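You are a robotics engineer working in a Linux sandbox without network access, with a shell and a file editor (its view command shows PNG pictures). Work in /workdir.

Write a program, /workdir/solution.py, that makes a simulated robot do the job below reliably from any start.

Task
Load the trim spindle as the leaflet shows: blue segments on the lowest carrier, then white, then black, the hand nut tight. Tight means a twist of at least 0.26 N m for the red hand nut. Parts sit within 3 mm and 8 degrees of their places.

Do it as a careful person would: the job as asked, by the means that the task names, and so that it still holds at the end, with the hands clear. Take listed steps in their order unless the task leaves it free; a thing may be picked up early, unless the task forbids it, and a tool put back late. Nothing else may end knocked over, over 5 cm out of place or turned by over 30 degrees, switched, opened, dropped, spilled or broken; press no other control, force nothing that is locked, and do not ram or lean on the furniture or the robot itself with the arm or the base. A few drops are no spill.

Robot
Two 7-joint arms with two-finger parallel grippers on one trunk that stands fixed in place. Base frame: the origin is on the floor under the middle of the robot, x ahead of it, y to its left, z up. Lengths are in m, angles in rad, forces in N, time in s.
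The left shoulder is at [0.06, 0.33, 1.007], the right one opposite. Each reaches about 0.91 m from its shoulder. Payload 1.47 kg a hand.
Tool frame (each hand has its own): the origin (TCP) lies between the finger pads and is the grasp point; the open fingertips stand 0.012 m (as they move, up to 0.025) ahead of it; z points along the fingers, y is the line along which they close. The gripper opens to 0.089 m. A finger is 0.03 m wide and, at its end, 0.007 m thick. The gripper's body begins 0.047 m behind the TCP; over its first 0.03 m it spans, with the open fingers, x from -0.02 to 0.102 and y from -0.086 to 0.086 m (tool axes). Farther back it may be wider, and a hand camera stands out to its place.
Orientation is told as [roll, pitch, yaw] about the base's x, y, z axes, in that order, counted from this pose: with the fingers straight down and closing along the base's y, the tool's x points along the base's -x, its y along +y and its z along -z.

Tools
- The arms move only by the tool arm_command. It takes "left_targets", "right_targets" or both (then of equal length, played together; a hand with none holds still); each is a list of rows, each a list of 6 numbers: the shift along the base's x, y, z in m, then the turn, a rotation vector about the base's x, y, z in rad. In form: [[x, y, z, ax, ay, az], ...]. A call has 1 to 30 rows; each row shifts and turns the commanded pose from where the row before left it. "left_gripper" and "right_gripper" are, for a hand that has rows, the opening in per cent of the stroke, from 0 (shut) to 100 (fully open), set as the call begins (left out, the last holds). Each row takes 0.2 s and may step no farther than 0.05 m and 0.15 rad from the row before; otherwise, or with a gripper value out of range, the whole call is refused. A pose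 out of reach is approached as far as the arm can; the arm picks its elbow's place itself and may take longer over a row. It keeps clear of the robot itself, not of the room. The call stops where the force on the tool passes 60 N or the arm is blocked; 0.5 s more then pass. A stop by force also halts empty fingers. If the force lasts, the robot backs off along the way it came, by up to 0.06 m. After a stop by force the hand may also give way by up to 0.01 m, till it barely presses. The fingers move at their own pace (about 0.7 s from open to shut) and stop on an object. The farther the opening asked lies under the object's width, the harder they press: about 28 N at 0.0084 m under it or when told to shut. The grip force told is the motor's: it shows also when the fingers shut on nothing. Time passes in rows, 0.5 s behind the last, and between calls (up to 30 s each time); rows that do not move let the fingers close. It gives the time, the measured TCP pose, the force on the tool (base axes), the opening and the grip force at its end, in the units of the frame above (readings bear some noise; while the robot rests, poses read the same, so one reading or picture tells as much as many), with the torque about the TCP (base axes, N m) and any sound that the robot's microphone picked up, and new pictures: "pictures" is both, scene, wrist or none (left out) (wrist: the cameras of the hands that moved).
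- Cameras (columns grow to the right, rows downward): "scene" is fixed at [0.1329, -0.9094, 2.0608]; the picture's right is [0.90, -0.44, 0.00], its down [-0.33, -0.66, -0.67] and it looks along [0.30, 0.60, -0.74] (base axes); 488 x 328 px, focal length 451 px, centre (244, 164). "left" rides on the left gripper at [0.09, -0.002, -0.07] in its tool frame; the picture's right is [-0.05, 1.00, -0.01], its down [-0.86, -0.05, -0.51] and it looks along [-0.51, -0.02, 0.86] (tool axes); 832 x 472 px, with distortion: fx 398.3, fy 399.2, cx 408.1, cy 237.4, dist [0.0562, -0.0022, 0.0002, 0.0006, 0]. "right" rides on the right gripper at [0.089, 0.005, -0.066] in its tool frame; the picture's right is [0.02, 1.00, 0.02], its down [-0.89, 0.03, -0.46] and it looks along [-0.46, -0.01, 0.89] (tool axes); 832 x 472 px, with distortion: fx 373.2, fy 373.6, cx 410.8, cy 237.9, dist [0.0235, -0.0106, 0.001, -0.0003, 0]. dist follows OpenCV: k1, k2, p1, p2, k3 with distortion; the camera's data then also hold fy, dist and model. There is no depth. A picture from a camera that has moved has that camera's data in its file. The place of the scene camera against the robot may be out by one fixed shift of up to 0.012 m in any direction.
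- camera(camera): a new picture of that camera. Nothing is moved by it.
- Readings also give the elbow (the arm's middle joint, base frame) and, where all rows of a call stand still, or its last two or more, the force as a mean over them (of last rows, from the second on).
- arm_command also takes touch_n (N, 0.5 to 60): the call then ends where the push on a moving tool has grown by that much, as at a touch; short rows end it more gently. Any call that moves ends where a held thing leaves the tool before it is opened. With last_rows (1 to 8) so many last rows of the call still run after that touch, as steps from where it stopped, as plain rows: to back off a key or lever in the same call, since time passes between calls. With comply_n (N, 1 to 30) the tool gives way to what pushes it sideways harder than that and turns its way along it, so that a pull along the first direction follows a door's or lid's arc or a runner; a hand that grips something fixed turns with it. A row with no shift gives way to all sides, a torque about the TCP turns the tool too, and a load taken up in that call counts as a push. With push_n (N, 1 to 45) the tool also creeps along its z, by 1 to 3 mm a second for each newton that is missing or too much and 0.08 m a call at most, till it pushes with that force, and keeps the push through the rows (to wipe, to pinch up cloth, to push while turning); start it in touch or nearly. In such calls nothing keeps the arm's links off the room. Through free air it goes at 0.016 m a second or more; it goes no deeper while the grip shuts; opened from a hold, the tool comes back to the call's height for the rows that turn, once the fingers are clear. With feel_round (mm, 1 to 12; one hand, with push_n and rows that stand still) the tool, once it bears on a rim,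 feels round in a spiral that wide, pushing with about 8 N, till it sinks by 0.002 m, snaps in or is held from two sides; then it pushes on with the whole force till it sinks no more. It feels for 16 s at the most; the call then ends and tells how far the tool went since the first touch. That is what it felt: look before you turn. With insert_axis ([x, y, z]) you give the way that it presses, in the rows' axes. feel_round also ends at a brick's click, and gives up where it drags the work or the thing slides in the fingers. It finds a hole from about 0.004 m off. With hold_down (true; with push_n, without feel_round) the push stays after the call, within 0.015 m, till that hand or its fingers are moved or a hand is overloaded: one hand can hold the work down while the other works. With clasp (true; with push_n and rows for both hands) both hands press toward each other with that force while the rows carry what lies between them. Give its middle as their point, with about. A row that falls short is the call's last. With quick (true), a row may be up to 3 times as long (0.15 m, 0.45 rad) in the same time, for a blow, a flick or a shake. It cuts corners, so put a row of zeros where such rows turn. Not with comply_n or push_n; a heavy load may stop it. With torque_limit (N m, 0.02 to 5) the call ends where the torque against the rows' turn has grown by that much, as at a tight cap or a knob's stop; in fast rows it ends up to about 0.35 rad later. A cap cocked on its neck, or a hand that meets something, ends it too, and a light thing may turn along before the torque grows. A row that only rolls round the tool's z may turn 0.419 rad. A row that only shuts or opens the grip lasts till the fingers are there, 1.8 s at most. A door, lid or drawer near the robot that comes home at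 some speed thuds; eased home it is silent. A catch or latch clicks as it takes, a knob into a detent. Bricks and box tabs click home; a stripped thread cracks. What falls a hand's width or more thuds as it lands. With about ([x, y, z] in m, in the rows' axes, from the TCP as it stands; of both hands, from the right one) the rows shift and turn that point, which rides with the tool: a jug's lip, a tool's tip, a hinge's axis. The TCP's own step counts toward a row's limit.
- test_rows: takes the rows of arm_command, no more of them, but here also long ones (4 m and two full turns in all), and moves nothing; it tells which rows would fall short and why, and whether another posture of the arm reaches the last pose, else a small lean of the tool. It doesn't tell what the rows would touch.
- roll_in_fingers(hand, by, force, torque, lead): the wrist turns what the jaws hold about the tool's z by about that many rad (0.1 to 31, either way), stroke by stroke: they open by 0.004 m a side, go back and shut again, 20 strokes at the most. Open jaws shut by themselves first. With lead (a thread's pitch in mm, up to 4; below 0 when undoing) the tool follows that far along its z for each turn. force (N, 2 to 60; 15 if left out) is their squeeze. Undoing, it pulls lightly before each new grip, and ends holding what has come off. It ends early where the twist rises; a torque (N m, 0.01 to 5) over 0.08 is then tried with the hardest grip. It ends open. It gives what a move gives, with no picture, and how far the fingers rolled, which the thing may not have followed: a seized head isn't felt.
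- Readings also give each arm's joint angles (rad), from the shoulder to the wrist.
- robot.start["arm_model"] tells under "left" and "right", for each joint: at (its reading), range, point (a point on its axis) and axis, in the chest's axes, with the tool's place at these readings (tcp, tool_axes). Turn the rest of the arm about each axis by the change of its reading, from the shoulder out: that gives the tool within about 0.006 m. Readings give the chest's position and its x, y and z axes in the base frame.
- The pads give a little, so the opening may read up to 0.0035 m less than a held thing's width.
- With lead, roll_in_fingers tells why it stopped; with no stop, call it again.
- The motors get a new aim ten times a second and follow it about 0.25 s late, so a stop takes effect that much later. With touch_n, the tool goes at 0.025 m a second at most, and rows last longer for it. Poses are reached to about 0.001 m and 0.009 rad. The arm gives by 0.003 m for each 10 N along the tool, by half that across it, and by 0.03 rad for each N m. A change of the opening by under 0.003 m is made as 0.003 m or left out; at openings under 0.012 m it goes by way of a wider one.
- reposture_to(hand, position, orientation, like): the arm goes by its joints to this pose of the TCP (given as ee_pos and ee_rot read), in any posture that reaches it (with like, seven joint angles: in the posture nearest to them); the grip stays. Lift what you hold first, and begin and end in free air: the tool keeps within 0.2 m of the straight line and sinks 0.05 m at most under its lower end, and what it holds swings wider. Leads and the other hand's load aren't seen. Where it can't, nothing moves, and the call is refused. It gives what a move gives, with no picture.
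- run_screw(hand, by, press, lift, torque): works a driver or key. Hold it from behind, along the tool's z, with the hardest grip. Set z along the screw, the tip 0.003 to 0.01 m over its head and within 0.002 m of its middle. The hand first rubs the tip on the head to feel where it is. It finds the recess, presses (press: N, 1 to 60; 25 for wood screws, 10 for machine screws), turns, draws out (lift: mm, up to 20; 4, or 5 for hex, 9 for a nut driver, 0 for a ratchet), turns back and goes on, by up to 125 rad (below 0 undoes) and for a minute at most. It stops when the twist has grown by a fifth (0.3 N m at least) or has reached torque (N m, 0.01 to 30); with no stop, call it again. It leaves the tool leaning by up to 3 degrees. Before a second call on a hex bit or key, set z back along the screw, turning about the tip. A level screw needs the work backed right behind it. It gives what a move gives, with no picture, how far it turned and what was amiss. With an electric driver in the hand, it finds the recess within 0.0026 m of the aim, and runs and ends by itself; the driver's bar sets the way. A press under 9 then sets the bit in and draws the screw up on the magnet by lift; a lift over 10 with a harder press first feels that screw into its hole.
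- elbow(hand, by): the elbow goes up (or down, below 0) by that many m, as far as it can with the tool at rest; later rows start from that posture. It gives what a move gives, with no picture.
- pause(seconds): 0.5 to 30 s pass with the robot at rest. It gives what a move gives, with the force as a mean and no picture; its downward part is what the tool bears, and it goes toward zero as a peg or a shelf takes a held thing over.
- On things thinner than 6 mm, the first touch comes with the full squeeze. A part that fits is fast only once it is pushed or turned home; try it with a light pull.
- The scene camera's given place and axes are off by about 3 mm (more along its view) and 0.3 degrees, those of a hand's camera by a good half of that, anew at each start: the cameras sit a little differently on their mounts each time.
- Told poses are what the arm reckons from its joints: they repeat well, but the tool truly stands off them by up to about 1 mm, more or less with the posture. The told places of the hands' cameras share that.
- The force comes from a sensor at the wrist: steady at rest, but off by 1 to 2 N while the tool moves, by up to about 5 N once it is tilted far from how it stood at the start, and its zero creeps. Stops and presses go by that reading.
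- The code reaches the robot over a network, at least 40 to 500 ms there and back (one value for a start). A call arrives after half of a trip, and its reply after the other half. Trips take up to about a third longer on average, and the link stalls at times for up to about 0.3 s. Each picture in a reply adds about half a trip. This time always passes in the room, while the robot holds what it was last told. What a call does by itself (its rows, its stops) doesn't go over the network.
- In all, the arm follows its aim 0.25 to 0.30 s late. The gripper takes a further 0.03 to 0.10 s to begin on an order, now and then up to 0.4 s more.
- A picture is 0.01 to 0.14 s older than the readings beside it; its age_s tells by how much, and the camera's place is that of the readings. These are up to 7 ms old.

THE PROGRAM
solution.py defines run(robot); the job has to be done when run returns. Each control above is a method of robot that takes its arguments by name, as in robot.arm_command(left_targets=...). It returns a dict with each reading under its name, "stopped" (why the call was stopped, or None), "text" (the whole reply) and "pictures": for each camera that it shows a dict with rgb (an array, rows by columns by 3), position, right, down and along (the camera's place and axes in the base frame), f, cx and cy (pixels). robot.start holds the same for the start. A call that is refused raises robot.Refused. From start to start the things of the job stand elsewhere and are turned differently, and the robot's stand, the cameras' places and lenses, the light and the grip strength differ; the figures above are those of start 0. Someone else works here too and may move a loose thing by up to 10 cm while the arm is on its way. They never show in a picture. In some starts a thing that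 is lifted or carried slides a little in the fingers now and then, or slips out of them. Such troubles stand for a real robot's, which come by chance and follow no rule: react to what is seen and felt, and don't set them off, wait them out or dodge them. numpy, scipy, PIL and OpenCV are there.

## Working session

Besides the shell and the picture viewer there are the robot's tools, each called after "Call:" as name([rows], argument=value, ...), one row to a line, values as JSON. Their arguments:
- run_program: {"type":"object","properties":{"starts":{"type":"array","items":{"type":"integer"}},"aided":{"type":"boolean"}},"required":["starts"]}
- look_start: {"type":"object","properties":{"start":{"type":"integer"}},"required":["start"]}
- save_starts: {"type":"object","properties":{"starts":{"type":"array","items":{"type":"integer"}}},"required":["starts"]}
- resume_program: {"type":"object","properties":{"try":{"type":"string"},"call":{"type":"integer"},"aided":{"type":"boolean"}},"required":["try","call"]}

Start 0 reads:
clock: 0.0
left_ee_pos: [0.4289, 0.2651, 1.0154]
left_ee_rot: [0.0, 0.0, 0.0]
left_force: [0.0, 0.0, 0.0]
left_wrist_torque: [0.0, 0.0, 0.0]
left_width: 0.0888
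left_gripper_force: 0.1
left_joint angles: [1.253, -0.595, -0.867, 2.227, -0.454, 1.351, -2.557]
left_elbow: [0.056, 0.4718, 1.2689]
right_ee_pos: [0.4426, -0.1335, 1.0204]
right_ee_rot: [0.0, 0.002, 0.0]
right_force: [0.0, 0.0, 0.0]
right_wrist_torque: [0.0, 0.0, 0.0]
right_width: 0.0888
right_gripper_force: 0.2
right_joint angles: [0.983, -0.18, -0.471, 2.058, -0.086, 1.246, -2.595]
right_elbow: [0.0761, -0.349, 1.3041]
chest position: [0.0001, 0.0001, 1.0069]
chest axes: [[1.0, 0.0001, 0.0], [-0.0001, 1.0, 0.0], [0.0, 0.0, 1.0]]
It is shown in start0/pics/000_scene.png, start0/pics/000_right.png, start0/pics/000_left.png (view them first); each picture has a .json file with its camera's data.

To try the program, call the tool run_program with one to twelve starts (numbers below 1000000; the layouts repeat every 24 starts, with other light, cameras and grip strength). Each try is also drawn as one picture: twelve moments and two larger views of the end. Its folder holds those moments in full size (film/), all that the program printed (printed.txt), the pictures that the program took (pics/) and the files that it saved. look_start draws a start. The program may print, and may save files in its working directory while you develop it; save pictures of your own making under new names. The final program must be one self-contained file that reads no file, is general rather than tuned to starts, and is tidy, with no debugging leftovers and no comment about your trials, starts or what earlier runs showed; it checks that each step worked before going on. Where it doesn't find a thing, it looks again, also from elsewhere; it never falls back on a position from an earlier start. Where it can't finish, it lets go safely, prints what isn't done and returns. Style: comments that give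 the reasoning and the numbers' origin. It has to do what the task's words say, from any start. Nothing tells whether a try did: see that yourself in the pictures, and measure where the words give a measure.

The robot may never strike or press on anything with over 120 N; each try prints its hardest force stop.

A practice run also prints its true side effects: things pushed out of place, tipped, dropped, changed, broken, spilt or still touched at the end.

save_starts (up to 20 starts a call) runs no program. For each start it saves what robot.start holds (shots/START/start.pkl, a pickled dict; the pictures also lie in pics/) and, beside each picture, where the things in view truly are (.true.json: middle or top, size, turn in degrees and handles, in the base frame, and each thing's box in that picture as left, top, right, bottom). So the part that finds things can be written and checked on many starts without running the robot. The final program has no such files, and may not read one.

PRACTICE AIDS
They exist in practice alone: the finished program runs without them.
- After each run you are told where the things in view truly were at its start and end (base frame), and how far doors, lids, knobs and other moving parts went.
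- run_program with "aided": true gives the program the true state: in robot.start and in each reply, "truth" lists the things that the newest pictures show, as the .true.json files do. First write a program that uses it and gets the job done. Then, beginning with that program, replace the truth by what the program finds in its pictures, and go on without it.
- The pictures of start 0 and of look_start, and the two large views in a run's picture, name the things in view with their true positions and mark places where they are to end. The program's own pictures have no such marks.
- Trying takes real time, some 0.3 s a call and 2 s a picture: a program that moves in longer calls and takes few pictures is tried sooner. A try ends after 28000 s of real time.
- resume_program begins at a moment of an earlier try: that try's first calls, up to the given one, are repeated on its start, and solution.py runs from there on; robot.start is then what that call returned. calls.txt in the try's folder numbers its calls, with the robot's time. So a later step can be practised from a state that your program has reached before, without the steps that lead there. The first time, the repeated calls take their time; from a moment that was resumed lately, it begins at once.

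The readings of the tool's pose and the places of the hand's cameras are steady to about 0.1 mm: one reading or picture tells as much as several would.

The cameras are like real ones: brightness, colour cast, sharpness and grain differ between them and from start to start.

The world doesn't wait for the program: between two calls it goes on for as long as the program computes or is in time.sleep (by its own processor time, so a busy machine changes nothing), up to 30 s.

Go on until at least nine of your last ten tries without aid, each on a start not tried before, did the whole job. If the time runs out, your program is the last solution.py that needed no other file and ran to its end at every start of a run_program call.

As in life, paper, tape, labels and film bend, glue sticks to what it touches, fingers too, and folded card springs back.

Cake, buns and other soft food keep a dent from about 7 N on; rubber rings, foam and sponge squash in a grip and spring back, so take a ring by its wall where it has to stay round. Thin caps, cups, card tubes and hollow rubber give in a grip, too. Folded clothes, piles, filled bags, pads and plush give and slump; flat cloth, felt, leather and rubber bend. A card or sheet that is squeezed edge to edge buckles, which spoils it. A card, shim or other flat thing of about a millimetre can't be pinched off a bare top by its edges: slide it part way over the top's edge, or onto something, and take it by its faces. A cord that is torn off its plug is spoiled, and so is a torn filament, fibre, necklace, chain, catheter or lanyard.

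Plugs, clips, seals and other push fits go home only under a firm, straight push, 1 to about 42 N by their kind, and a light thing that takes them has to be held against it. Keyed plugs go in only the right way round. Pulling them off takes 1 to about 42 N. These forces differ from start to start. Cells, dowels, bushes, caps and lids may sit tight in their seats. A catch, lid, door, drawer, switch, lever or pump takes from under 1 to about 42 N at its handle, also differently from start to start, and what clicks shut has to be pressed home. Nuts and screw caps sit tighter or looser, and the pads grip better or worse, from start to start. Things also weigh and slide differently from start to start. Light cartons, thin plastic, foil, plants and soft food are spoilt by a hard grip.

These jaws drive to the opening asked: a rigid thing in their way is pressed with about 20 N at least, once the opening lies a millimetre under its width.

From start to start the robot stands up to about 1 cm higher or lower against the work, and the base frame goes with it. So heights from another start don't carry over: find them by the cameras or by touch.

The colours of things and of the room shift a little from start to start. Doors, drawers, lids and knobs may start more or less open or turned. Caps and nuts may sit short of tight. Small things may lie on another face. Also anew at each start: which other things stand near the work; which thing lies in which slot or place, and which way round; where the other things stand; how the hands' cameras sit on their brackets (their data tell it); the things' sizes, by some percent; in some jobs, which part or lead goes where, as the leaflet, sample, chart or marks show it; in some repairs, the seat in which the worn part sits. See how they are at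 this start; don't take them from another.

```bash
cd /workdir; ls -laR . | head -50; cat start0/pics/*.json; nproc; python3 -c "import cv2, scipy, numpy; print(cv2.__version__, scipy.__version__, numpy.__version__)"
```

```text
.:
total 16
drwxr-xr-x  4 agent agent 4096 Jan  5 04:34 .
drwxr-xr-x 22 root  root  4096 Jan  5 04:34 ..
drwxr-xr-x  2 agent agent 4096 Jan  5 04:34 pics
drwxr-xr-x  3 agent agent 4096 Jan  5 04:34 start0

./pics:
total 8
drwxr-xr-x 2 agent agent 4096 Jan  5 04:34 .
drwxr-xr-x 4 agent agent 4096 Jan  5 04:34 ..

./start0:
total 12
drwxr-xr-x 3 agent agent 4096 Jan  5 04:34 .
drwxr-xr-x 4 agent agent 4096 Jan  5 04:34 ..
drwxr-xr-x 2 agent agent 4096 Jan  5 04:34 pics

./start0/pics:
total 1212
drwxr-xr-x 2 agent agent   4096 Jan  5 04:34 .
drwxr-xr-x 3 agent agent   4096 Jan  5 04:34 ..
-rw-r--r-- 1 agent agent    277 Jan  1  1970 000_left.json
-rw-r--r-- 1 agent agent 423895 Jan  1  1970 000_left.png
-rw-r--r-- 1 agent agent    278 Jan  1  1970 000_right.json
-rw-r--r-- 1 agent agent 528546 Jan  1  1970 000_right.png
-rw-r--r-- 1 agent agent    197 Jan  1  1970 000_scene.json
-rw-r--r-- 1 agent agent 259550 Jan  1  1970 000_scene.png
{"position": [0.3384, 0.2639, 1.0853], "right": [0.0503, 0.9986, 0.0115], "down": [0.8595, -0.0491, 0.5087], "along": [0.5086, -0.0157, -0.8608], "f": 398.3, "cx": 408.1, "cy": 237.4, "fy": 399.2, "dist": [0.0562, -0.0022, 0.0002, 0.0006, 0], "model": "radial", "age_s": 0.106}{"position": [0.3533, -0.1292, 1.0869], "right": [-0.0214, 0.9995, -0.0233], "down": [0.8864, 0.0297, 0.462], "along": [0.4625, -0.0108, -0.8866], "f": 373.2, "cx": 410.8, "cy": 237.9, "fy": 373.6, "dist": [0.0235, -0.0106, 0.001, -0.0003, 0], "model": "radial", "age_s": 0.105}{"position": [0.1329, -0.9094, 2.0608], "right": [0.896, -0.444, 0.0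], "down": [-0.3278, -0.6615, -0.6746], "along": [0.2995, 0.6044, -0.7382], "f": 450.6, "cx": 244.0, "cy": 164.0, "age_s": 0.102}2
4.12.0 1.16.1 2.3.5
```

View /workdir/start0/pics/000_scene.png

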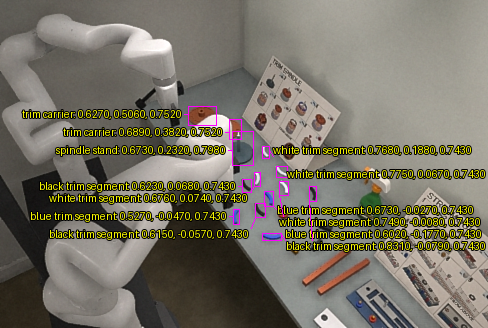

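View /workdir/start0/pics/000_right.png

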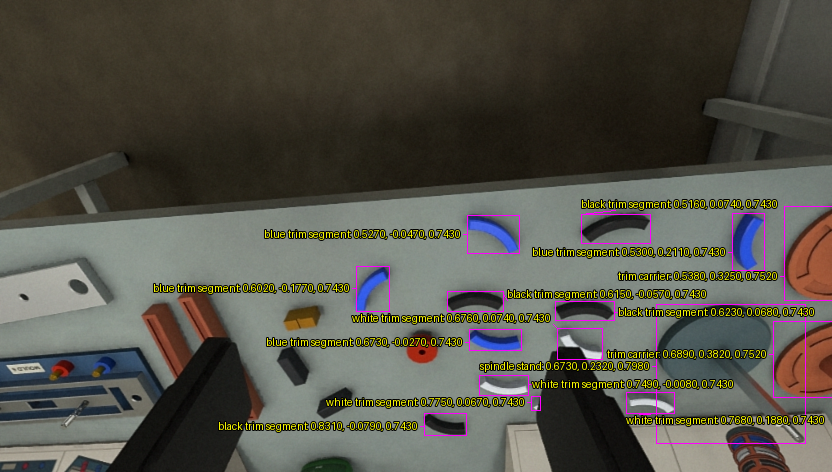

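View /workdir/start0/pics/000_left.png

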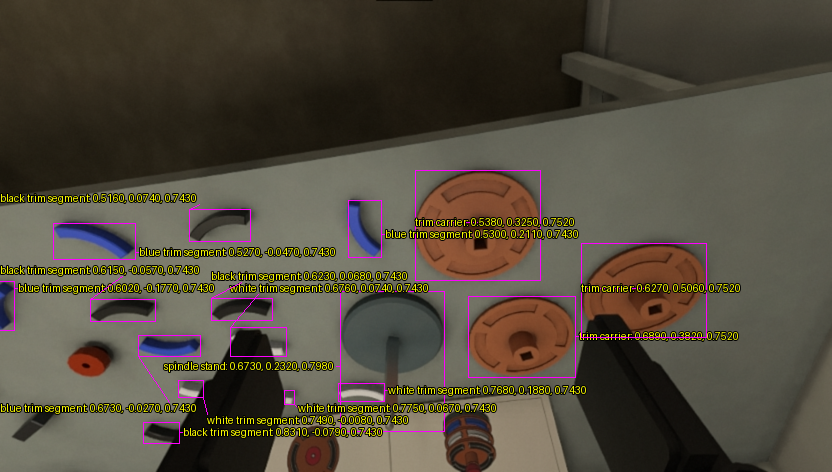

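Call:
save_starts(starts=[0,1,2,3,4,5,6,7,8,9,10,11])

```text
shots/0: start.pkl, pics/000_scene.true.json, pics/000_right.true.json, pics/000_left.true.json
shots/1: start.pkl, pics/000_scene.true.json, pics/000_right.true.json, pics/000_left.true.json
shots/2: start.pkl, pics/000_scene.true.json, pics/000_right.true.json, pics/000_left.true.json
shots/3: start.pkl, pics/000_scene.true.json, pics/000_right.true.json, pics/000_left.true.json
shots/4: start.pkl, pics/000_scene.true.json, pics/000_right.true.json, pics/000_left.true.json
shots/5: start.pkl, pics/000_scene.true.json, pics/000_right.true.json, pics/000_left.true.json
shots/6: start.pkl, pics/000_scene.true.json, pics/000_right.true.json, pics/000_left.true.json
shots/7: start.pkl, pics/000_scene.true.json, pics/000_right.true.json, pics/000_left.true.json
shots/8: start.pkl, pics/000_scene.true.json, pics/000_right.true.json, pics/000_left.true.json
shots/9: start.pkl, pics/000_scene.true.json, pics/000_right.true.json, pics/000_left.true.json
shots/10: start.pkl, pics/000_scene.true.json, pics/000_right.true.json, pics/000_left.true.json
shots/11: start.pkl, pics/000_scene.true.json, pics/000_right.true.json, pics/000_left.true.json
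```

Call:
look_start(start=1)

```text
clock: 0.0
left_ee_pos: [0.4718, 0.2493, 1.0167]
left_ee_rot: [0.004, 0.0, -0.001]
left_force: [0.0, 0.0, 0.0]
left_wrist_torque: [0.0, 0.0, 0.0]
left_width: 0.0888
left_gripper_force: 0.0
left_joint angles: [1.744, -0.799, -1.152, 2.049, -0.717, 1.511, -2.347]
left_elbow: [0.141, 0.514, 1.226]
right_ee_pos: [0.4531, -0.0957, 1.044]
right_ee_rot: [0.0, 0.0, 0.0]
right_force: [0.0, 0.0, 0.0]
right_wrist_torque: [0.0, 0.0, 0.0]
right_width: 0.0888
right_gripper_force: 0.1
right_joint angles: [0.483, -0.075, 0.052, 1.902, 0.003, 1.314, -2.608]
right_elbow: [0.086, -0.313, 1.3032]
chest position: [0.0, -0.0, 1.0071]
chest axes: [[1.0, 0.0, 0.0], [0.0, 1.0, 0.0], [0.0, 0.0, 1.0]]
pictures: runs/002_start1/pics/000_scene.png, runs/002_start1/pics/000_right.png, runs/002_start1/pics/000_left.png
```

```bash
cd /workdir; ls -R shots/0 runs; cat shots/0/pics/000_left.true.json; echo; cat shots/0/pics/000_scene.true.json; echo; python3 -c "
import pickle
d=pickle.load(open('shots/0/start.pkl','rb'))
for k,v in d.items():
    if k=='pictures':
        for c,p in v.items(): print(c,{a:(b if a!='rgb' else b.shape) for a,b in p.items()})
    else: print(k,v)
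"
```

```text
runs:
002_start1

runs/002_start1:
pics

runs/002_start1/pics:
000_left.json
000_left.png
000_right.json
000_right.png
000_scene.json
000_scene.png

shots/0:
pics
start.pkl

shots/0/pics:
000_left.json
000_left.png
000_left.true.json
000_right.json
000_right.png
000_right.true.json
000_scene.json
000_scene.png
000_scene.true.json
{"time_s": 0.0, "things": [{"name": "spindle stand", "centre": [0.673, 0.232, 0.798], "size": [0.118, 0.118, 0.124], "yaw": -106.0, "tilt": 0, "foot_top_z": [0.736, 0.86], "box": [340, 291, 444, 431]}, {"name": "trim carrier", "centre": [0.538, 0.325, 0.752], "size": [0.122, 0.122, 0.032], "yaw": -87.0, "tilt": 0, "foot_top_z": [0.736, 0.768], "box": [415, 170, 540, 280]}, {"name": "blue trim segment", "centre": [0.53, 0.211, 0.743], "size": [0.062, 0.019, 0.013], "yaw": -163.0, "tilt": 0, "foot_top_z": [0.736, 0.749], "box": [348, 200, 381, 257]}, {"name": "blue trim segment", "centre": [0.602, -0.177, 0.743], "size": [0.062, 0.019, 0.013], "yaw": 149.0, "tilt": 0, "foot_top_z": [0.736, 0.749], "box": [-19, 281, 14, 330]}, {"name": "blue trim segment", "centre": [0.527, -0.047, 0.743], "size": [0.062, 0.019, 0.013], "yaw": 59.0, "tilt": 0, "foot_top_z": [0.736, 0.749], "box": [53, 223, 135, 259]}, {"name": "blue trim segment", "centre": [0.673, -0.027, 0.743], "size": [0.062, 0.019, 0.013], "yaw": -98.0, "tilt": 0, "foot_top_z": [0.736, 0.749], "box": [138, 335, 200, 356]}, {"name": "trim carrier", "centre": [0.689, 0.382, 0.752], "size": [0.122, 0.122, 0.032], "yaw": -68.0, "tilt": 0, "foot_top_z": [0.736, 0.768], "box": [468, 296, 575, 377]}, {"name": "white trim segment", "centre": [0.676, 0.074, 0.743], "size": [0.062, 0.019, 0.013], "yaw": -120.0, "tilt": 0, "foot_top_z": [0.736, 0.749], "box": [230, 327, 286, 356]}, {"name":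 "white trim segment", "centre": [0.768, 0.188, 0.743], "size": [0.062, 0.019, 0.013], "yaw": 78.0, "tilt": 0, "foot_top_z": [0.736, 0.749], "box": [338, 383, 384, 401]}, {"name": "white trim segment", "centre": [0.775, 0.067, 0.743], "size": [0.062, 0.019, 0.013], "yaw": 102.0, "tilt": 0, "foot_top_z": [0.736, 0.749], "box": [284, 390, 294, 404]}, {"name": "white trim segment", "centre": [0.749, -0.008, 0.743], "size": [0.062, 0.019, 0.013], "yaw": -96.0, "tilt": 0, "foot_top_z": [0.736, 0.749], "box": [178, 380, 203, 397]}, {"name": "trim carrier", "centre": [0.627, 0.506, 0.752], "size": [0.122, 0.122, 0.032], "yaw": -72.0, "tilt": 0, "foot_top_z": [0.736, 0.768], "box": [581, 243, 706, 337]}, {"name": "black trim segment", "centre": [0.623, 0.068, 0.743], "size": [0.062, 0.019, 0.013], "yaw": 92.0, "tilt": 0, "foot_top_z": [0.736, 0.749], "box": [211, 298, 272, 320]}, {"name": "black trim segment", "centre": [0.516, 0.074, 0.743], "size": [0.062, 0.019, 0.013], "yaw": 108.0, "tilt": 0, "foot_top_z": [0.736, 0.749], "box": [189, 209, 250, 241]}, {"name": "black trim segment", "centre": [0.831, -0.079, 0.743], "size": [0.062, 0.019, 0.013], "yaw": -108.0, "tilt": 0, "foot_top_z": [0.736, 0.749], "box": [143, 422, 179, 443]}, {"name": "black trim segment", "centre": [0.615, -0.057, 0.743], "size": [0.062, 0.019, 0.013], "yaw": 94.0, "tilt": 0, "foot_top_z": [0.736, 0.749], "box": [90, 299, 155, 321]}]}
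{"time_s": 0.0, "things": [{"name": "spindle stand", "centre": [0.673, 0.232, 0.798], "size": [0.118, 0.118, 0.124], "yaw": -106.0, "tilt": 0, "foot_top_z": [0.736, 0.86], "box": [232, 131, 253, 165]}, {"name": "trim carrier", "centre": [0.538, 0.325, 0.752], "size": [0.122, 0.122, 0.032], "yaw": -87.0, "tilt": 0, "foot_top_z": [0.736, 0.768]}, {"name": "blue trim segment", "centre": [0.53, 0.211, 0.743], "size": [0.062, 0.019, 0.013], "yaw": -163.0, "tilt": 0, "foot_top_z": [0.736, 0.749]}, {"name": "blue trim segment", "centre": [0.602, -0.177, 0.743], "size": [0.062, 0.019, 0.013], "yaw": 149.0, "tilt": 0, "foot_top_z": [0.736, 0.749], "box": [262, 233, 281, 240]}, {"name": "blue trim segment", "centre": [0.527, -0.047, 0.743], "size": [0.062, 0.019, 0.013], "yaw": 59.0, "tilt": 0, "foot_top_z": [0.736, 0.749], "box": [233, 209, 239, 224]}, {"name": "blue trim segment", "centre": [0.673, -0.027, 0.743], "size": [0.062, 0.019, 0.013], "yaw": -98.0, "tilt": 0, "foot_top_z": [0.736, 0.749], "box": [264, 191, 273, 206]}, {"name": "trim carrier", "centre": [0.689, 0.382, 0.752], "size": [0.122, 0.122, 0.032], "yaw": -68.0, "tilt": 0, "foot_top_z": [0.736, 0.768], "box": [229, 119, 241, 139]}, {"name": "white trim segment", "centre": [0.676, 0.074, 0.743], "size": [0.062, 0.019, 0.013], "yaw": -120.0, "tilt": 0, "foot_top_z": [0.736, 0.749], "box": [254, 172, 260, 186]}, {"name": "white trim segment", "centre": [0.768, 0.188, 0.743], "size": [0.062, 0.019, 0.013], "yaw": 78.0, "tilt": 0, "foot_top_z": [0.736, 0.749], "box": [262, 146, 269, 158]}, {"name": "white trim segment", "centre": [0.775, 0.067, 0.743], "size": [0.062, 0.019, 0.013], "yaw": 102.0, "tilt": 0, "foot_top_z": [0.736, 0.749], "box": [276, 166, 287, 177]}, {"name": "white trim segment", "centre": [0.749, -0.008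, 0.743], "size": [0.062, 0.019, 0.013], "yaw": -96.0, "tilt": 0, "foot_top_z": [0.736, 0.749], "box": [279, 181, 288, 195]}, {"name": "trim carrier", "centre": [0.627, 0.506, 0.752], "size": [0.122, 0.122, 0.032], "yaw": -72.0, "tilt": 0, "foot_top_z": [0.736, 0.768], "box": [188, 106, 216, 125]}, {"name": "black trim segment", "centre": [0.623, 0.068, 0.743], "size": [0.062, 0.019, 0.013], "yaw": 92.0, "tilt": 0, "foot_top_z": [0.736, 0.749], "box": [242, 179, 251, 192]}, {"name": "black trim segment", "centre": [0.516, 0.074, 0.743], "size": [0.062, 0.019, 0.013], "yaw": 108.0, "tilt": 0, "foot_top_z": [0.736, 0.749]}, {"name": "black trim segment", "centre": [0.831, -0.079, 0.743], "size": [0.062, 0.019, 0.013], "yaw": -108.0, "tilt": 0, "foot_top_z": [0.736, 0.749], "box": [309, 186, 316, 201]}, {"name": "black trim segment", "centre": [0.615, -0.057, 0.743], "size": [0.062, 0.019, 0.013], "yaw": 94.0, "tilt": 0, "foot_top_z": [0.736, 0.749], "box": [255, 203, 265, 217]}]}
stopped None
text clock: 0.0
left_ee_pos: [0.4289, 0.2651, 1.0154]
left_ee_rot: [0.0, 0.0, 0.0]
left_force: [0.0, 0.0, 0.0]
left_wrist_torque: [0.0, 0.0, 0.0]
left_width: 0.0888
left_gripper_force: 0.1
left_joint angles: [1.253, -0.595, -0.867, 2.227, -0.454, 1.351, -2.557]
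left_elbow: [0.056, 0.4718, 1.2689]
right_ee_pos: [0.4426, -0.1335, 1.0204]
right_ee_rot: [0.0, 0.002, 0.0]
right_force: [0.0, 0.0, 0.0]
right_wrist_torque: [0.0, 0.0, 0.0]
right_width: 0.0888
right_gripper_force: 0.2
right_joint angles: [0.983, -0.18, -0.471, 2.058, -0.086, 1.246, -2.595]
right_elbow: [0.0761, -0.349, 1.3041]
chest position: [0.0001, 0.0001, 1.0069]
chest axes: [[1.0, 0.0001, 0.0], [-0.0001, 1.0, 0.0], [0.0, 0.0, 1.0]]
clock 0.0
left_ee_pos [0.4289, 0.2651, 1.0154]
left_ee_rot [0.0, 0.0, 0.0]
left_force [0.0, 0.0, 0.0]
left_wrist_torque [0.0, 0.0, 0.0]
left_width 0.0888
left_gripper_force 0.1
left_joint angles [1.253, -0.595, -0.867, 2.227, -0.454, 1.351, -2.557]
left_elbow [0.056, 0.4718, 1.2689]
right_ee_pos [0.4426, -0.1335, 1.0204]
right_ee_rot [0.0, 0.002, 0.0]
right_force [0.0, 0.0, 0.0]
right_wrist_torque [0.0, 0.0, 0.0]
right_width 0.0888
right_gripper_force 0.2
right_joint angles [0.983, -0.18, -0.471, 2.058, -0.086, 1.246, -2.595]
right_elbow [0.0761, -0.349, 1.3041]
chest position [0.0001, 0.0001, 1.0069]
chest axes [[1.0, 0.0001, 0.0], [-0.0001, 1.0, 0.0], [0.0, 0.0, 1.0]]
scene {'position': array([ 0.1329, -0.9094,  2.0608]), 'right': array([ 0.896, -0.444,  0.   ]), 'down': array([-0.3278, -0.6615, -0.6746]), 'along': array([ 0.2995,  0.6044, -0.7382]), 'f': 450.6, 'cx': 244.0, 'cy': 164.0, 'age_s': 0.102, 'rgb': (328, 488, 3)}
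right {'position': array([ 0.3533, -0.1292,  1.0869]), 'right': array([-0.0214,  0.9995, -0.0233]), 'down': array([0.8864, 0.0297, 0.462 ]), 'along': array([ 0.4625, -0.0108, -0.8866]), 'f': 373.2, 'cx': 410.8, 'cy': 237.9, 'fy': 373.6, 'dist': array([ 0.0235, -0.0106,  0.001 , -0.0003,  0.    ]), 'model': 'radial', 'age_s': 0.105, 'rgb': (472, 832, 3)}
left {'position': array([0.3384, 0.2639, 1.0853]), 'right': array([0.0503, 0.9986, 0.0115]), 'down': array([ 0.8595, -0.0491,  0.5087]), 'along': array([ 0.5086, -0.0157, -0.8608]), 'f': 398.3, 'cx': 408.1, 'cy': 237.4, 'fy': 399.2, 'dist': array([ 0.0562, -0.0022,  0.0002,  0.0006,  0.    ]), 'model': 'radial', 'age_s': 0.106, 'rgb': (472, 832, 3)}
arm_model {'left': {'at': [1.25332, -0.59463, -0.86743, 2.22652, -0.45344, 1.35141, -2.55638], 'range': [[-3.05433, 3.05433], [-2.02458, 2.05949], [-3.05433, 3.05433], [-0.05236, 3.15905], [-3.05433, 3.05433], [-1.65806, 3.10669], [-3.05433, 3.05433]], 'point': [[0.06, 0.33, 0.0], [0.06, 0.33, 0.0], [0.0088, 0.4859, 0.2427], [0.0556, 0.4717, 0.2617], [0.3656, 0.3069, 0.2551], [0.3656, 0.3069, 0.2551], [0.4289, 0.2649, 0.1581]], 'axis': [[0.0, 0.0, -1.0], [0.95, 0.3121, 0.0], [0.1748, -0.5322, -0.8284], [0.4174, 0.802, -0.4272], [-0.8134, 0.5393, 0.2179], [0.5527, 0.8334, 0.0004], [-0.0001, -0.0004, 1.0]], 'slides': [False, False, False, False, False, False, False], 'tcp': [0.4289, 0.265, 0.0083], 'tool_axes': [[-1.0, 0.0003, -0.0001], [0.0003, 1.0, 0.0004], [0.0001, 0.0004, -1.0]]}, 'right': {'at': [0.98314, -0.18029, -0.47072, 2.05862, -0.08535, 1.24686, -2.596], 'range': [[-3.05433, 3.05433], [-2.02458, 2.05949], [-3.05433, 3.05433], [-0.05236, 3.15905], [-3.05433, 3.05433], [-1.65806, 3.10669], [-3.05433, 3.05433]], 'point': [[0.06, -0.33, 0.0], [0.06, -0.33, 0.0], [0.0309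, -0.3737, 0.2883], [0.0762, -0.3486, 0.2966], [0.378, -0.1728, 0.2602], [0.378, -0.1728, 0.2602], [0.4428, -0.1334, 0.1631]], 'axis': [[0.0, 0.0, 1.0], [-0.8323, 0.5544, 0.0], [-0.0994, -0.1492, 0.9838], [-0.4944, 0.8655, 0.0813], [0.8094, 0.4924, -0.3199], [-0.5196, 0.8544, 0.0006], [-0.0018, -0.0004, -1.0]], 'slides': [False, False, False, False, False, False, False], 'tcp': [0.4425, -0.1334, 0.0133], 'tool_axes': [[-1.0, -0.0008, 0.0018], [-0.0008, 1.0, -0.0004], [-0.0018, -0.0004, -1.0]]}}
```

View /workdir/runs/002_start1/pics/000_scene.png

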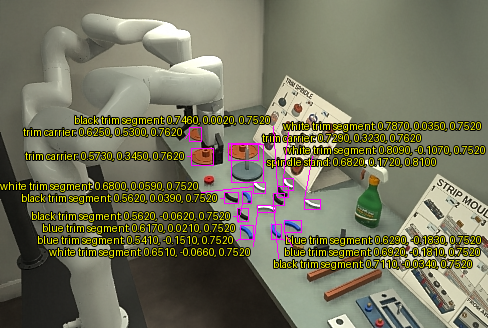

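Call:
save_starts(starts=[12,13,14,15,16,17,18,19,20,21,22,23])

```text
shots/12: start.pkl, pics/000_scene.true.json, pics/000_right.true.json, pics/000_left.true.json
shots/13: start.pkl, pics/000_scene.true.json, pics/000_right.true.json, pics/000_left.true.json
shots/14: start.pkl, pics/000_scene.true.json, pics/000_right.true.json, pics/000_left.true.json
shots/15: start.pkl, pics/000_scene.true.json, pics/000_right.true.json, pics/000_left.true.json
shots/16: start.pkl, pics/000_scene.true.json, pics/000_right.true.json, pics/000_left.true.json
shots/17: start.pkl, pics/000_scene.true.json, pics/000_right.true.json, pics/000_left.true.json
shots/18: start.pkl, pics/000_scene.true.json, pics/000_right.true.json, pics/000_left.true.json
shots/19: start.pkl, pics/000_scene.true.json, pics/000_right.true.json, pics/000_left.true.json
shots/20: start.pkl, pics/000_scene.true.json, pics/000_right.true.json, pics/000_left.true.json
shots/21: start.pkl, pics/000_scene.true.json, pics/000_right.true.json, pics/000_left.true.json
shots/22: start.pkl, pics/000_scene.true.json, pics/000_right.true.json, pics/000_left.true.json
shots/23: start.pkl, pics/000_scene.true.json, pics/000_right.true.json, pics/000_left.true.json
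```

```bash
cd /workdir; mkdir -p dev; cat > dev/survey.py <<'E'
import pickle, json, numpy as np, cv2
def truth(s):
    T={}
    for c in ['scene','left','right']:
        for t in json.load(open(f'/workdir/shots/{s}/pics/000_{c}.true.json'))['things']:
            T[(t['name'],tuple(t['centre']))]=t
    return list(T.values())
if __name__=='__main__':
  for s in range(24):
    T=truth(s)
    d=pickle.load(open(f'shots/{s}/start.pkl','rb'))
    print('--',s,len(T),d['left_ee_pos'],d['right_ee_pos'],d['chest position'], np.round(d['pictures']['scene']['position'],2))
    seen=set()
    for t in T:
        if 'segment' in t['name']:
            k=(tuple(t['size']),t['tilt'])
            if k in seen: continue
            seen.add(k)
        print('   ',t['name'],t['centre'],t['size'],t['yaw'],t['tilt'],t['foot_top_z'],{k:v for k,v in t.items() if k not in('name','centre','size','yaw','tilt','foot_top_z','box')})
    S=np.array([t['centre'] for t in T if 'segment' in t['name']]); print('    seg range',len(S),S.min(0),S.max(0))
  for k in range(2):
    ims=[pickle.load(open(f'shots/{s}/start.pkl','rb'))['pictures']['scene']['rgb'] for s in range(12*k,12*k+12)]
    print([i.shape for i in ims])
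    ims=[cv2.resize(i,(488,328)) for i in ims]
    cv2.imwrite(f'dev/scenes{k}.png',np.vstack([np.hstack(ims[i*3:i*3+3]) for i in range(4)])[:,:,::-1])
E
python3 dev/survey.py
```

```text
-- 0 16 [0.4289, 0.2651, 1.0154] [0.4426, -0.1335, 1.0204] [0.0001, 0.0001, 1.0069] [ 0.13 -0.91  2.06]
    spindle stand [0.673, 0.232, 0.798] [0.118, 0.118, 0.124] -106.0 0 [0.736, 0.86] {}
    trim carrier [0.538, 0.325, 0.752] [0.122, 0.122, 0.032] -87.0 0 [0.736, 0.768] {}
    blue trim segment [0.53, 0.211, 0.743] [0.062, 0.019, 0.013] -163.0 0 [0.736, 0.749] {}
    trim carrier [0.689, 0.382, 0.752] [0.122, 0.122, 0.032] -68.0 0 [0.736, 0.768] {}
    trim carrier [0.627, 0.506, 0.752] [0.122, 0.122, 0.032] -72.0 0 [0.736, 0.768] {}
    seg range 12 [ 0.516 -0.177  0.743] [0.831 0.211 0.743]
-- 1 16 [0.4718, 0.2493, 1.0167] [0.4531, -0.0957, 1.044] [0.0, -0.0, 1.0071] [ 0.1  -1.17  1.74]
    spindle stand [0.682, 0.172, 0.81] [0.123, 0.123, 0.129] -87.0 0 [0.745, 0.874] {}
    trim carrier [0.573, 0.345, 0.762] [0.127, 0.127, 0.033] -85.0 0 [0.745, 0.778] {}
    blue trim segment [0.629, -0.183, 0.752] [0.064, 0.02, 0.013] 87.0 0 [0.745, 0.758] {}
    trim carrier [0.729, 0.323, 0.762] [0.127, 0.127, 0.033] -90.0 0 [0.745, 0.778] {}
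    trim carrier [0.625, 0.53, 0.762] [0.127, 0.127, 0.033] -120.0 0 [0.745, 0.778] {}
    seg range 12 [ 0.541 -0.183  0.752] [0.809 0.059 0.752]
-- 2 16 [0.403, 0.2279, 1.0627] [0.3865, -0.0634, 1.0549] [-0.0001, 0.0001, 1.0071] [ 0.46 -0.56  1.36]
    spindle stand [0.707, 0.227, 0.797] [0.124, 0.124, 0.131] -47.0 0 [0.732, 0.862] {}
    trim carrier [0.546, 0.346, 0.748] [0.128, 0.128, 0.033] -85.0 0 [0.732, 0.765] {}
    blue trim segment [0.545, -0.089, 0.739] [0.065, 0.02, 0.013] 96.0 0 [0.732, 0.745] {}
    trim carrier [0.704, 0.378, 0.748] [0.128, 0.128, 0.033] -70.0 0 [0.732, 0.765] {}
    trim carrier [0.634, 0.585, 0.748] [0.128, 0.128, 0.033] -51.0 0 [0.732, 0.765] {}
    seg range 12 [ 0.521 -0.109  0.739] [0.796 0.107 0.739]
-- 3 16 [0.3602, 0.1531, 1.0844] [0.4532, -0.282, 0.9771] [0.0001, -0.0001, 1.0071] [ 0.   -1.12  1.95]
    spindle stand [0.733, 0.073, 0.795] [0.12, 0.12, 0.126] -107.0 0 [0.732, 0.858] {}
    trim carrier [0.607, 0.204, 0.748] [0.124, 0.124, 0.032] -100.0 0 [0.732, 0.764] {}
    blue trim segment [0.721, -0.312, 0.739] [0.063, 0.019, 0.013] -84.0 0 [0.732, 0.745] {}
    trim carrier [0.766, 0.216, 0.748] [0.124, 0.124, 0.032] -92.0 0 [0.732, 0.764] {}
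    trim carrier [0.736, 0.373, 0.748] [0.124, 0.124, 0.032] -102.0 0 [0.732, 0.764] {}
    seg range 12 [ 0.531 -0.314  0.739] [ 0.788 -0.037  0.739]
-- 4 16 [0.4506, 0.1092, 1.0043] [0.4763, -0.3795, 1.0398] [0.0, 0.0002, 1.0071] [ 0.1  -0.36  1.58]
    spindle stand [0.665, -0.011, 0.798] [0.129, 0.129, 0.135] -113.0 0 [0.73, 0.866] {}
    trim carrier [0.619, 0.128, 0.747] [0.133, 0.133, 0.034] -103.0 0 [0.73, 0.765] {}
    blue trim segment [0.659, -0.225, 0.737] [0.068, 0.021, 0.014] 94.0 0 [0.73, 0.744] {}
    trim carrier [0.761, 0.167, 0.747] [0.133, 0.133, 0.034] -85.0 0 [0.73, 0.765] {}
    trim carrier [0.711, 0.32, 0.747] [0.133, 0.133, 0.034] -101.0 0 [0.73, 0.765] {}
    seg range 12 [ 0.512 -0.378  0.737] [0.819 0.006 0.737]
-- 5 16 [0.5111, 0.0974, 1.0321] [0.3737, -0.3426, 1.081] [0.0001, -0.0, 1.007] [ 0.08 -0.86  1.76]
    spindle stand [0.685, -0.061, 0.797] [0.123, 0.123, 0.129] -97.0 0 [0.732, 0.861] {}
    trim carrier [0.634, 0.115, 0.749] [0.127, 0.127, 0.033] -84.0 0 [0.732, 0.765] {}
    blue trim segment [0.542, -0.229, 0.739] [0.064, 0.02, 0.013] 77.0 0 [0.732, 0.746] {}
    trim carrier [0.782, 0.118, 0.749] [0.127, 0.127, 0.033] -106.0 0 [0.732, 0.765] {}
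    trim carrier [0.822, 0.283, 0.749] [0.127, 0.127, 0.033] -118.0 0 [0.732, 0.765] {}
    seg range 12 [ 0.491 -0.402  0.739] [ 0.745 -0.071  0.739]
-- 6 16 [0.441, 0.1396, 1.0339] [0.4103, -0.2134, 1.0267] [-0.0, -0.0002, 1.007] [ 0.17 -0.9   1.63]
    spindle stand [0.666, 0.053, 0.795] [0.123, 0.123, 0.129] -100.0 0 [0.73, 0.859] {}
    trim carrier [0.608, 0.221, 0.747] [0.127, 0.127, 0.033] -104.0 0 [0.73, 0.763] {}
    blue trim segment [0.743, -0.086, 0.737] [0.064, 0.02, 0.013] 79.0 0 [0.73, 0.744] {}
    trim carrier [0.752, 0.207, 0.747] [0.127, 0.127, 0.033] -108.0 0 [0.73, 0.763] {}
    trim carrier [0.73, 0.395, 0.747] [0.127, 0.127, 0.033] -123.0 0 [0.73, 0.763] {}
    seg range 12 [ 0.528 -0.302  0.737] [0.77  0.022 0.737]
-- 7 16 [0.4198, 0.3491, 1.0604] [0.3875, -0.0575, 1.0678] [0.0, 0.0001, 1.007] [ 0.12 -1.08  1.9 ]
    spindle stand [0.642, 0.295, 0.79] [0.113, 0.113, 0.119] -75.0 0 [0.731, 0.85] {}
    trim carrier [0.479, 0.428, 0.746] [0.117, 0.117, 0.03] -81.0 0 [0.731, 0.761] {}
    blue trim segment [0.664, 0.034, 0.737] [0.059, 0.018, 0.012] -74.0 0 [0.731, 0.743] {}
    trim carrier [0.681, 0.433, 0.746] [0.117, 0.117, 0.03] -82.0 0 [0.731, 0.761] {}
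    trim carrier [0.616, 0.604, 0.746] [0.117, 0.117, 0.03] -89.0 0 [0.731, 0.761] {}
    seg range 12 [ 0.564 -0.091  0.737] [0.787 0.221 0.737]
-- 8 16 [0.415, 0.205, 1.0877] [0.439, -0.146, 1.0378] [0.0, 0.0002, 1.007] [ 0.4  -0.61  1.43]
    spindle stand [0.728, 0.13, 0.808] [0.128, 0.128, 0.135] -74.0 0 [0.741, 0.875] {}
    trim carrier [0.592, 0.279, 0.758] [0.132, 0.132, 0.034] -81.0 0 [0.741, 0.775] {}
    blue trim segment [0.705, -0.211, 0.748] [0.067, 0.021, 0.014] 80.0 0 [0.741, 0.754] {}
    trim carrier [0.726, 0.35, 0.758] [0.132, 0.132, 0.034] -75.0 0 [0.741, 0.775] {}
    trim carrier [0.642, 0.506, 0.758] [0.132, 0.132, 0.034] -80.0 0 [0.741, 0.775] {}
    seg range 12 [ 0.538 -0.238  0.748] [0.801 0.134 0.748]
-- 9 16 [0.4155, 0.2045, 1.0413] [0.4384, -0.1469, 1.0663] [-0.0, -0.0001, 1.007] [ 0.41 -0.53  1.55]
    spindle stand [0.683, 0.178, 0.813] [0.122, 0.122, 0.128] -56.0 0 [0.749, 0.877] {}
    trim carrier [0.537, 0.339, 0.766] [0.126, 0.126, 0.032] -95.0 0 [0.749, 0.782] {}
    blue trim segment [0.623, -0.172, 0.756] [0.064, 0.02, 0.013] 114.0 0 [0.749, 0.763] {}
    trim carrier [0.711, 0.342, 0.766] [0.126, 0.126, 0.032] -86.0 0 [0.749, 0.782] {}
    trim carrier [0.734, 0.543, 0.766] [0.126, 0.126, 0.032] -105.0 0 [0.749, 0.782] {}
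    seg range 12 [ 0.519 -0.172  0.756] [0.836 0.13  0.756]
-- 10 16 [0.43, 0.1715, 1.0658] [0.4261, -0.1809, 1.0769] [-0.0001, 0.0001, 1.007] [0.32 0.15 1.83]
    spindle stand [0.714, 0.076, 0.804] [0.127, 0.127, 0.133] -120.0 0 [0.738, 0.871] {}
    trim carrier [0.576, 0.248, 0.755] [0.131, 0.131, 0.034] -101.0 0 [0.738, 0.771] {}
    blue trim segment [0.658, -0.12, 0.745] [0.066, 0.021, 0.014] 103.0 0 [0.738, 0.751] {}
    trim carrier [0.739, 0.243, 0.755] [0.131, 0.131, 0.034] -85.0 0 [0.738, 0.771] {}
    trim carrier [0.702, 0.432, 0.755] [0.131, 0.131, 0.034] -130.0 0 [0.738, 0.771] {}
    seg range 12 [ 0.5   -0.284  0.745] [0.811 0.036 0.745]
-- 11 16 [0.4594, 0.2722, 1.0337] [0.4434, -0.1323, 0.9971] [-0.0001, -0.0001, 1.007] [ 0.46 -0.58  1.45]
    spindle stand [0.719, 0.183, 0.803] [0.122, 0.122, 0.128] -82.0 0 [0.739, 0.867] {}
    trim carrier [0.544, 0.257, 0.755] [0.126, 0.126, 0.033] -97.0 0 [0.739, 0.771] {}
    blue trim segment [0.725, -0.033, 0.745] [0.064, 0.02, 0.013] 61.0 0 [0.739, 0.752] {}
    trim carrier [0.704, 0.364, 0.755] [0.126, 0.126, 0.033] -75.0 0 [0.739, 0.771] {}
    trim carrier [0.602, 0.497, 0.755] [0.126, 0.126, 0.033] -59.0 0 [0.739, 0.771] {}
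    seg range 12 [ 0.532 -0.207  0.745] [0.802 0.135 0.745]
-- 12 16 [0.4208, 0.329, 1.0707] [0.4529, -0.0933, 1.0046] [-0.0002, 0.0001, 1.0071] [ 0.25 -0.85  1.57]
    spindle stand [0.676, 0.219, 0.795] [0.119, 0.119, 0.125] -79.0 0 [0.733, 0.858] {}
    trim carrier [0.555, 0.33, 0.749] [0.123, 0.123, 0.032] -98.0 0 [0.733, 0.765] {}
    blue trim segment [0.568, 0.121, 0.739] [0.063, 0.019, 0.013] -69.0 0 [0.733, 0.746] {}
    trim carrier [0.706, 0.4, 0.749] [0.123, 0.123, 0.032] -102.0 0 [0.733, 0.765] {}
    trim carrier [0.732, 0.545, 0.749] [0.123, 0.123, 0.032] -35.0 0 [0.733, 0.765] {}
    seg range 12 [ 0.523 -0.166  0.739] [0.841 0.121 0.739]
-- 13 16 [0.3704, 0.1276, 1.0861] [0.426, -0.2932, 1.0749] [0.0001, 0.0001, 1.0071] [0.38 0.24 1.83]
    spindle stand [0.719, 0.034, 0.792] [0.112, 0.112, 0.117] -89.0 0 [0.733, 0.85] {}
    trim carrier [0.611, 0.182, 0.748] [0.115, 0.115, 0.03] -112.0 0 [0.733, 0.763] {}
    blue trim segment [0.686, -0.085, 0.739] [0.058, 0.018, 0.012] 72.0 0 [0.733, 0.745] {}
    trim carrier [0.748, 0.185, 0.748] [0.115, 0.115, 0.03] -83.0 0 [0.733, 0.763] {}
    trim carrier [0.868, 0.315, 0.748] [0.115, 0.115, 0.03] -96.0 0 [0.733, 0.763] {}
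    seg range 12 [ 0.488 -0.351  0.739] [0.747 0.064 0.739]
-- 14 16 [0.518, 0.3969, 1.0456] [0.4623, -0.022, 1.0881] [-0.0002, 0.0001, 1.0069] [ 0.15 -1.11  1.81]
    spindle stand [0.609, 0.269, 0.8] [0.113, 0.113, 0.119] -59.0 0 [0.74, 0.859] {}
    trim carrier [0.497, 0.411, 0.755] [0.117, 0.117, 0.03] -63.0 0 [0.74, 0.77] {}
    blue trim segment [0.739, 0.138, 0.746] [0.059, 0.018, 0.012] -83.0 0 [0.74, 0.752] {}
    trim carrier [0.66, 0.433, 0.755] [0.117, 0.117, 0.03] -67.0 0 [0.74, 0.77] {}
    trim carrier [0.453, 0.581, 0.755] [0.117, 0.117, 0.03] -49.0 0 [0.74, 0.77] {}
    seg range 12 [ 0.515 -0.108  0.746] [0.784 0.265 0.746]
-- 15 16 [0.4161, 0.2022, 1.0905] [0.438, -0.1486, 0.9921] [-0.0, 0.0001, 1.0072] [-0.21 -1.42  2.24]
    spindle stand [0.681, 0.165, 0.802] [0.122, 0.122, 0.128] -100.0 0 [0.738, 0.867] {}
    trim carrier [0.572, 0.332, 0.754] [0.126, 0.126, 0.033] -106.0 0 [0.738, 0.771] {}
    blue trim segment [0.519, 0.0, 0.745] [0.064, 0.02, 0.013] -79.0 0 [0.738, 0.751] {}
    trim carrier [0.721, 0.306, 0.754] [0.126, 0.126, 0.033] -94.0 0 [0.738, 0.771] {}
    trim carrier [0.677, 0.488, 0.754] [0.126, 0.126, 0.033] -122.0 0 [0.738, 0.771] {}
    seg range 12 [ 0.519 -0.226  0.745] [0.789 0.056 0.745]
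-- 16 16 [0.4477, 0.116, 0.9855] [0.4278, -0.1768, 1.0721] [-0.0001, -0.0, 1.007] [ 0.24 -0.65  1.36]
    spindle stand [0.676, 0.067, 0.797] [0.118, 0.118, 0.124] -107.0 0 [0.735, 0.859] {}
    trim carrier [0.607, 0.226, 0.751] [0.122, 0.122, 0.031] -93.0 0 [0.735, 0.766] {}
    blue trim segment [0.57, -0.254, 0.741] [0.062, 0.019, 0.013] 64.0 0 [0.735, 0.748] {}
    trim carrier [0.768, 0.215, 0.751] [0.122, 0.122, 0.031] -83.0 0 [0.735, 0.766] {}
    trim carrier [0.735, 0.384, 0.751] [0.122, 0.122, 0.031] -89.0 0 [0.735, 0.766] {}
    seg range 12 [ 0.505 -0.303  0.741] [ 0.766 -0.043  0.741]
-- 17 16 [0.393, 0.3413, 1.0761] [0.445, -0.1258, 1.0411] [0.0, -0.0001, 1.0069] [ 0.1  -0.8   2.12]
    spindle stand [0.668, 0.249, 0.811] [0.122, 0.122, 0.128] -79.0 0 [0.747, 0.875] {}
    trim carrier [0.509, 0.341, 0.763] [0.126, 0.126, 0.032] -88.0 0 [0.747, 0.779] {}
    blue trim segment [0.698, -0.138, 0.753] [0.064, 0.02, 0.013] -81.0 0 [0.747, 0.76] {}
    trim carrier [0.656, 0.409, 0.763] [0.126, 0.126, 0.032] -57.0 0 [0.747, 0.779] {}
    trim carrier [0.492, 0.544, 0.763] [0.126, 0.126, 0.032] -75.0 0 [0.747, 0.779] {}
    seg range 12 [ 0.543 -0.138  0.753] [0.778 0.126 0.753]
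-- 18 16 [0.4012, 0.2308, 1.0853] [0.3656, -0.1392, 1.082] [0.0, 0.0001, 1.0069] [ 0.43 -0.61  1.42]
    spindle stand [0.709, 0.133, 0.808] [0.122, 0.122, 0.129] -106.0 0 [0.744, 0.873] {}
    trim carrier [0.581, 0.281, 0.761] [0.126, 0.126, 0.033] -104.0 0 [0.744, 0.777] {}
    blue trim segment [0.572, -0.008, 0.751] [0.064, 0.02, 0.013] -73.0 0 [0.744, 0.757] {}
    trim carrier [0.723, 0.274, 0.761] [0.126, 0.126, 0.033] -107.0 0 [0.744, 0.777] {}
    trim carrier [0.581, 0.48, 0.761] [0.126, 0.126, 0.033] -73.0 0 [0.744, 0.777] {}
    seg range 12 [ 0.555 -0.219  0.751] [0.821 0.029 0.751]
-- 19 16 [0.3773, 0.268, 1.0957] [0.4619, -0.0248, 0.9938] [-0.0001, 0.0001, 1.0069] [-0.06 -1.26  2.34]
    spindle stand [0.678, 0.275, 0.811] [0.118, 0.118, 0.124] -93.0 0 [0.749, 0.873] {}
    trim carrier [0.505, 0.409, 0.764] [0.122, 0.122, 0.032] -104.0 0 [0.749, 0.78] {}
    blue trim segment [0.805, 0.018, 0.755] [0.062, 0.019, 0.013] 114.0 0 [0.749, 0.761] {}
    trim carrier [0.672, 0.438, 0.764] [0.122, 0.122, 0.032] -73.0 0 [0.749, 0.78] {}
    trim carrier [0.58, 0.611, 0.764] [0.122, 0.122, 0.032] -111.0 0 [0.749, 0.78] {}
    seg range 12 [ 0.495 -0.072  0.755] [0.805 0.167 0.755]
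-- 20 16 [0.3528, 0.17, 1.0946] [0.4197, -0.1947, 1.036] [-0.0001, 0.0001, 1.0069] [ 0.41 -0.53  1.52]
    spindle stand [0.746, 0.148, 0.804] [0.119, 0.119, 0.125] -96.0 0 [0.742, 0.867] {}
    trim carrier [0.586, 0.261, 0.758] [0.123, 0.123, 0.032] -95.0 0 [0.742, 0.773] {}
    blue trim segment [0.707, -0.218, 0.748] [0.062, 0.019, 0.013] -81.0 0 [0.742, 0.755] {}
    trim carrier [0.748, 0.327, 0.758] [0.123, 0.123, 0.032] -87.0 0 [0.742, 0.773] {}
    trim carrier [0.671, 0.466, 0.758] [0.123, 0.123, 0.032] -74.0 0 [0.742, 0.773] {}
    seg range 12 [ 0.552 -0.238  0.748] [0.785 0.037 0.748]
-- 21 16 [0.5015, 0.4177, 1.0774] [0.5059, -0.5901, 1.0032] [-0.0001, 0.0002, 1.0071] [0.17 0.05 1.93]
    spindle stand [0.687, 0.233, 0.811] [0.12, 0.12, 0.126] -64.0 0 [0.748, 0.875] {}
    trim carrier [0.559, 0.359, 0.764] [0.124, 0.124, 0.032] -80.0 0 [0.748, 0.78] {}
    blue trim segment [0.569, -0.077, 0.755] [0.063, 0.019, 0.013] -67.0 0 [0.748, 0.761] {}
    trim carrier [0.704, 0.37, 0.764] [0.124, 0.124, 0.032] -102.0 0 [0.748, 0.78] {}
    trim carrier [0.651, 0.544, 0.764] [0.124, 0.124, 0.032] -58.0 0 [0.748, 0.78] {}
    seg range 12 [ 0.546 -0.18   0.755] [0.874 0.105 0.755]
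-- 22 16 [0.5081, 0.3205, 1.05] [0.383, -0.0807, 1.072] [-0.0, 0.0001, 1.007] [ 0.23 -1.15  1.81]
    spindle stand [0.723, 0.206, 0.789] [0.111, 0.111, 0.117] -88.0 0 [0.731, 0.848] {}
    trim carrier [0.58, 0.391, 0.746] [0.115, 0.115, 0.03] -72.0 0 [0.731, 0.761] {}
    blue trim segment [0.57, 0.0, 0.737] [0.058, 0.018, 0.012] -112.0 0 [0.731, 0.743] {}
    trim carrier [0.731, 0.388, 0.746] [0.115, 0.115, 0.03] -82.0 0 [0.731, 0.761] {}
    trim carrier [0.683, 0.562, 0.746] [0.115, 0.115, 0.03] -81.0 0 [0.731, 0.761] {}
    seg range 12 [ 0.57  -0.14   0.737] [0.815 0.123 0.737]
-- 23 16 [0.4336, 0.1619, 1.0478] [0.5112, -0.2518, 1.0137] [0.0001, -0.0001, 1.007] [0.4  0.24 1.78]
    spindle stand [0.684, 0.115, 0.804] [0.118, 0.118, 0.123] -98.0 0 [0.742, 0.865] {}
    trim carrier [0.612, 0.246, 0.758] [0.121, 0.121, 0.031] -79.0 0 [0.742, 0.773] {}
    blue trim segment [0.595, -0.034, 0.748] [0.062, 0.019, 0.013] -93.0 0 [0.742, 0.755] {}
    trim carrier [0.758, 0.279, 0.758] [0.121, 0.121, 0.031] -80.0 0 [0.742, 0.773] {}
    trim carrier [0.59, 0.421, 0.758] [0.121, 0.121, 0.031] -76.0 0 [0.742, 0.773] {}
    seg range 12 [ 0.518 -0.238  0.748] [0.788 0.052 0.748]
[(328, 488, 3), (328, 488, 3), (328, 488, 3), (328, 488, 3), (328, 488, 3), (328, 488, 3), (328, 488, 3), (328, 488, 3), (328, 488, 3), (328, 488, 3), (328, 488, 3), (328, 488, 3)]
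[(328, 488, 3), (328, 488, 3), (328, 488, 3), (328, 488, 3), (328, 488, 3), (328, 488, 3), (328, 488, 3), (328, 488, 3), (328, 488, 3), (328, 488, 3), (328, 488, 3), (328, 488, 3)]
```

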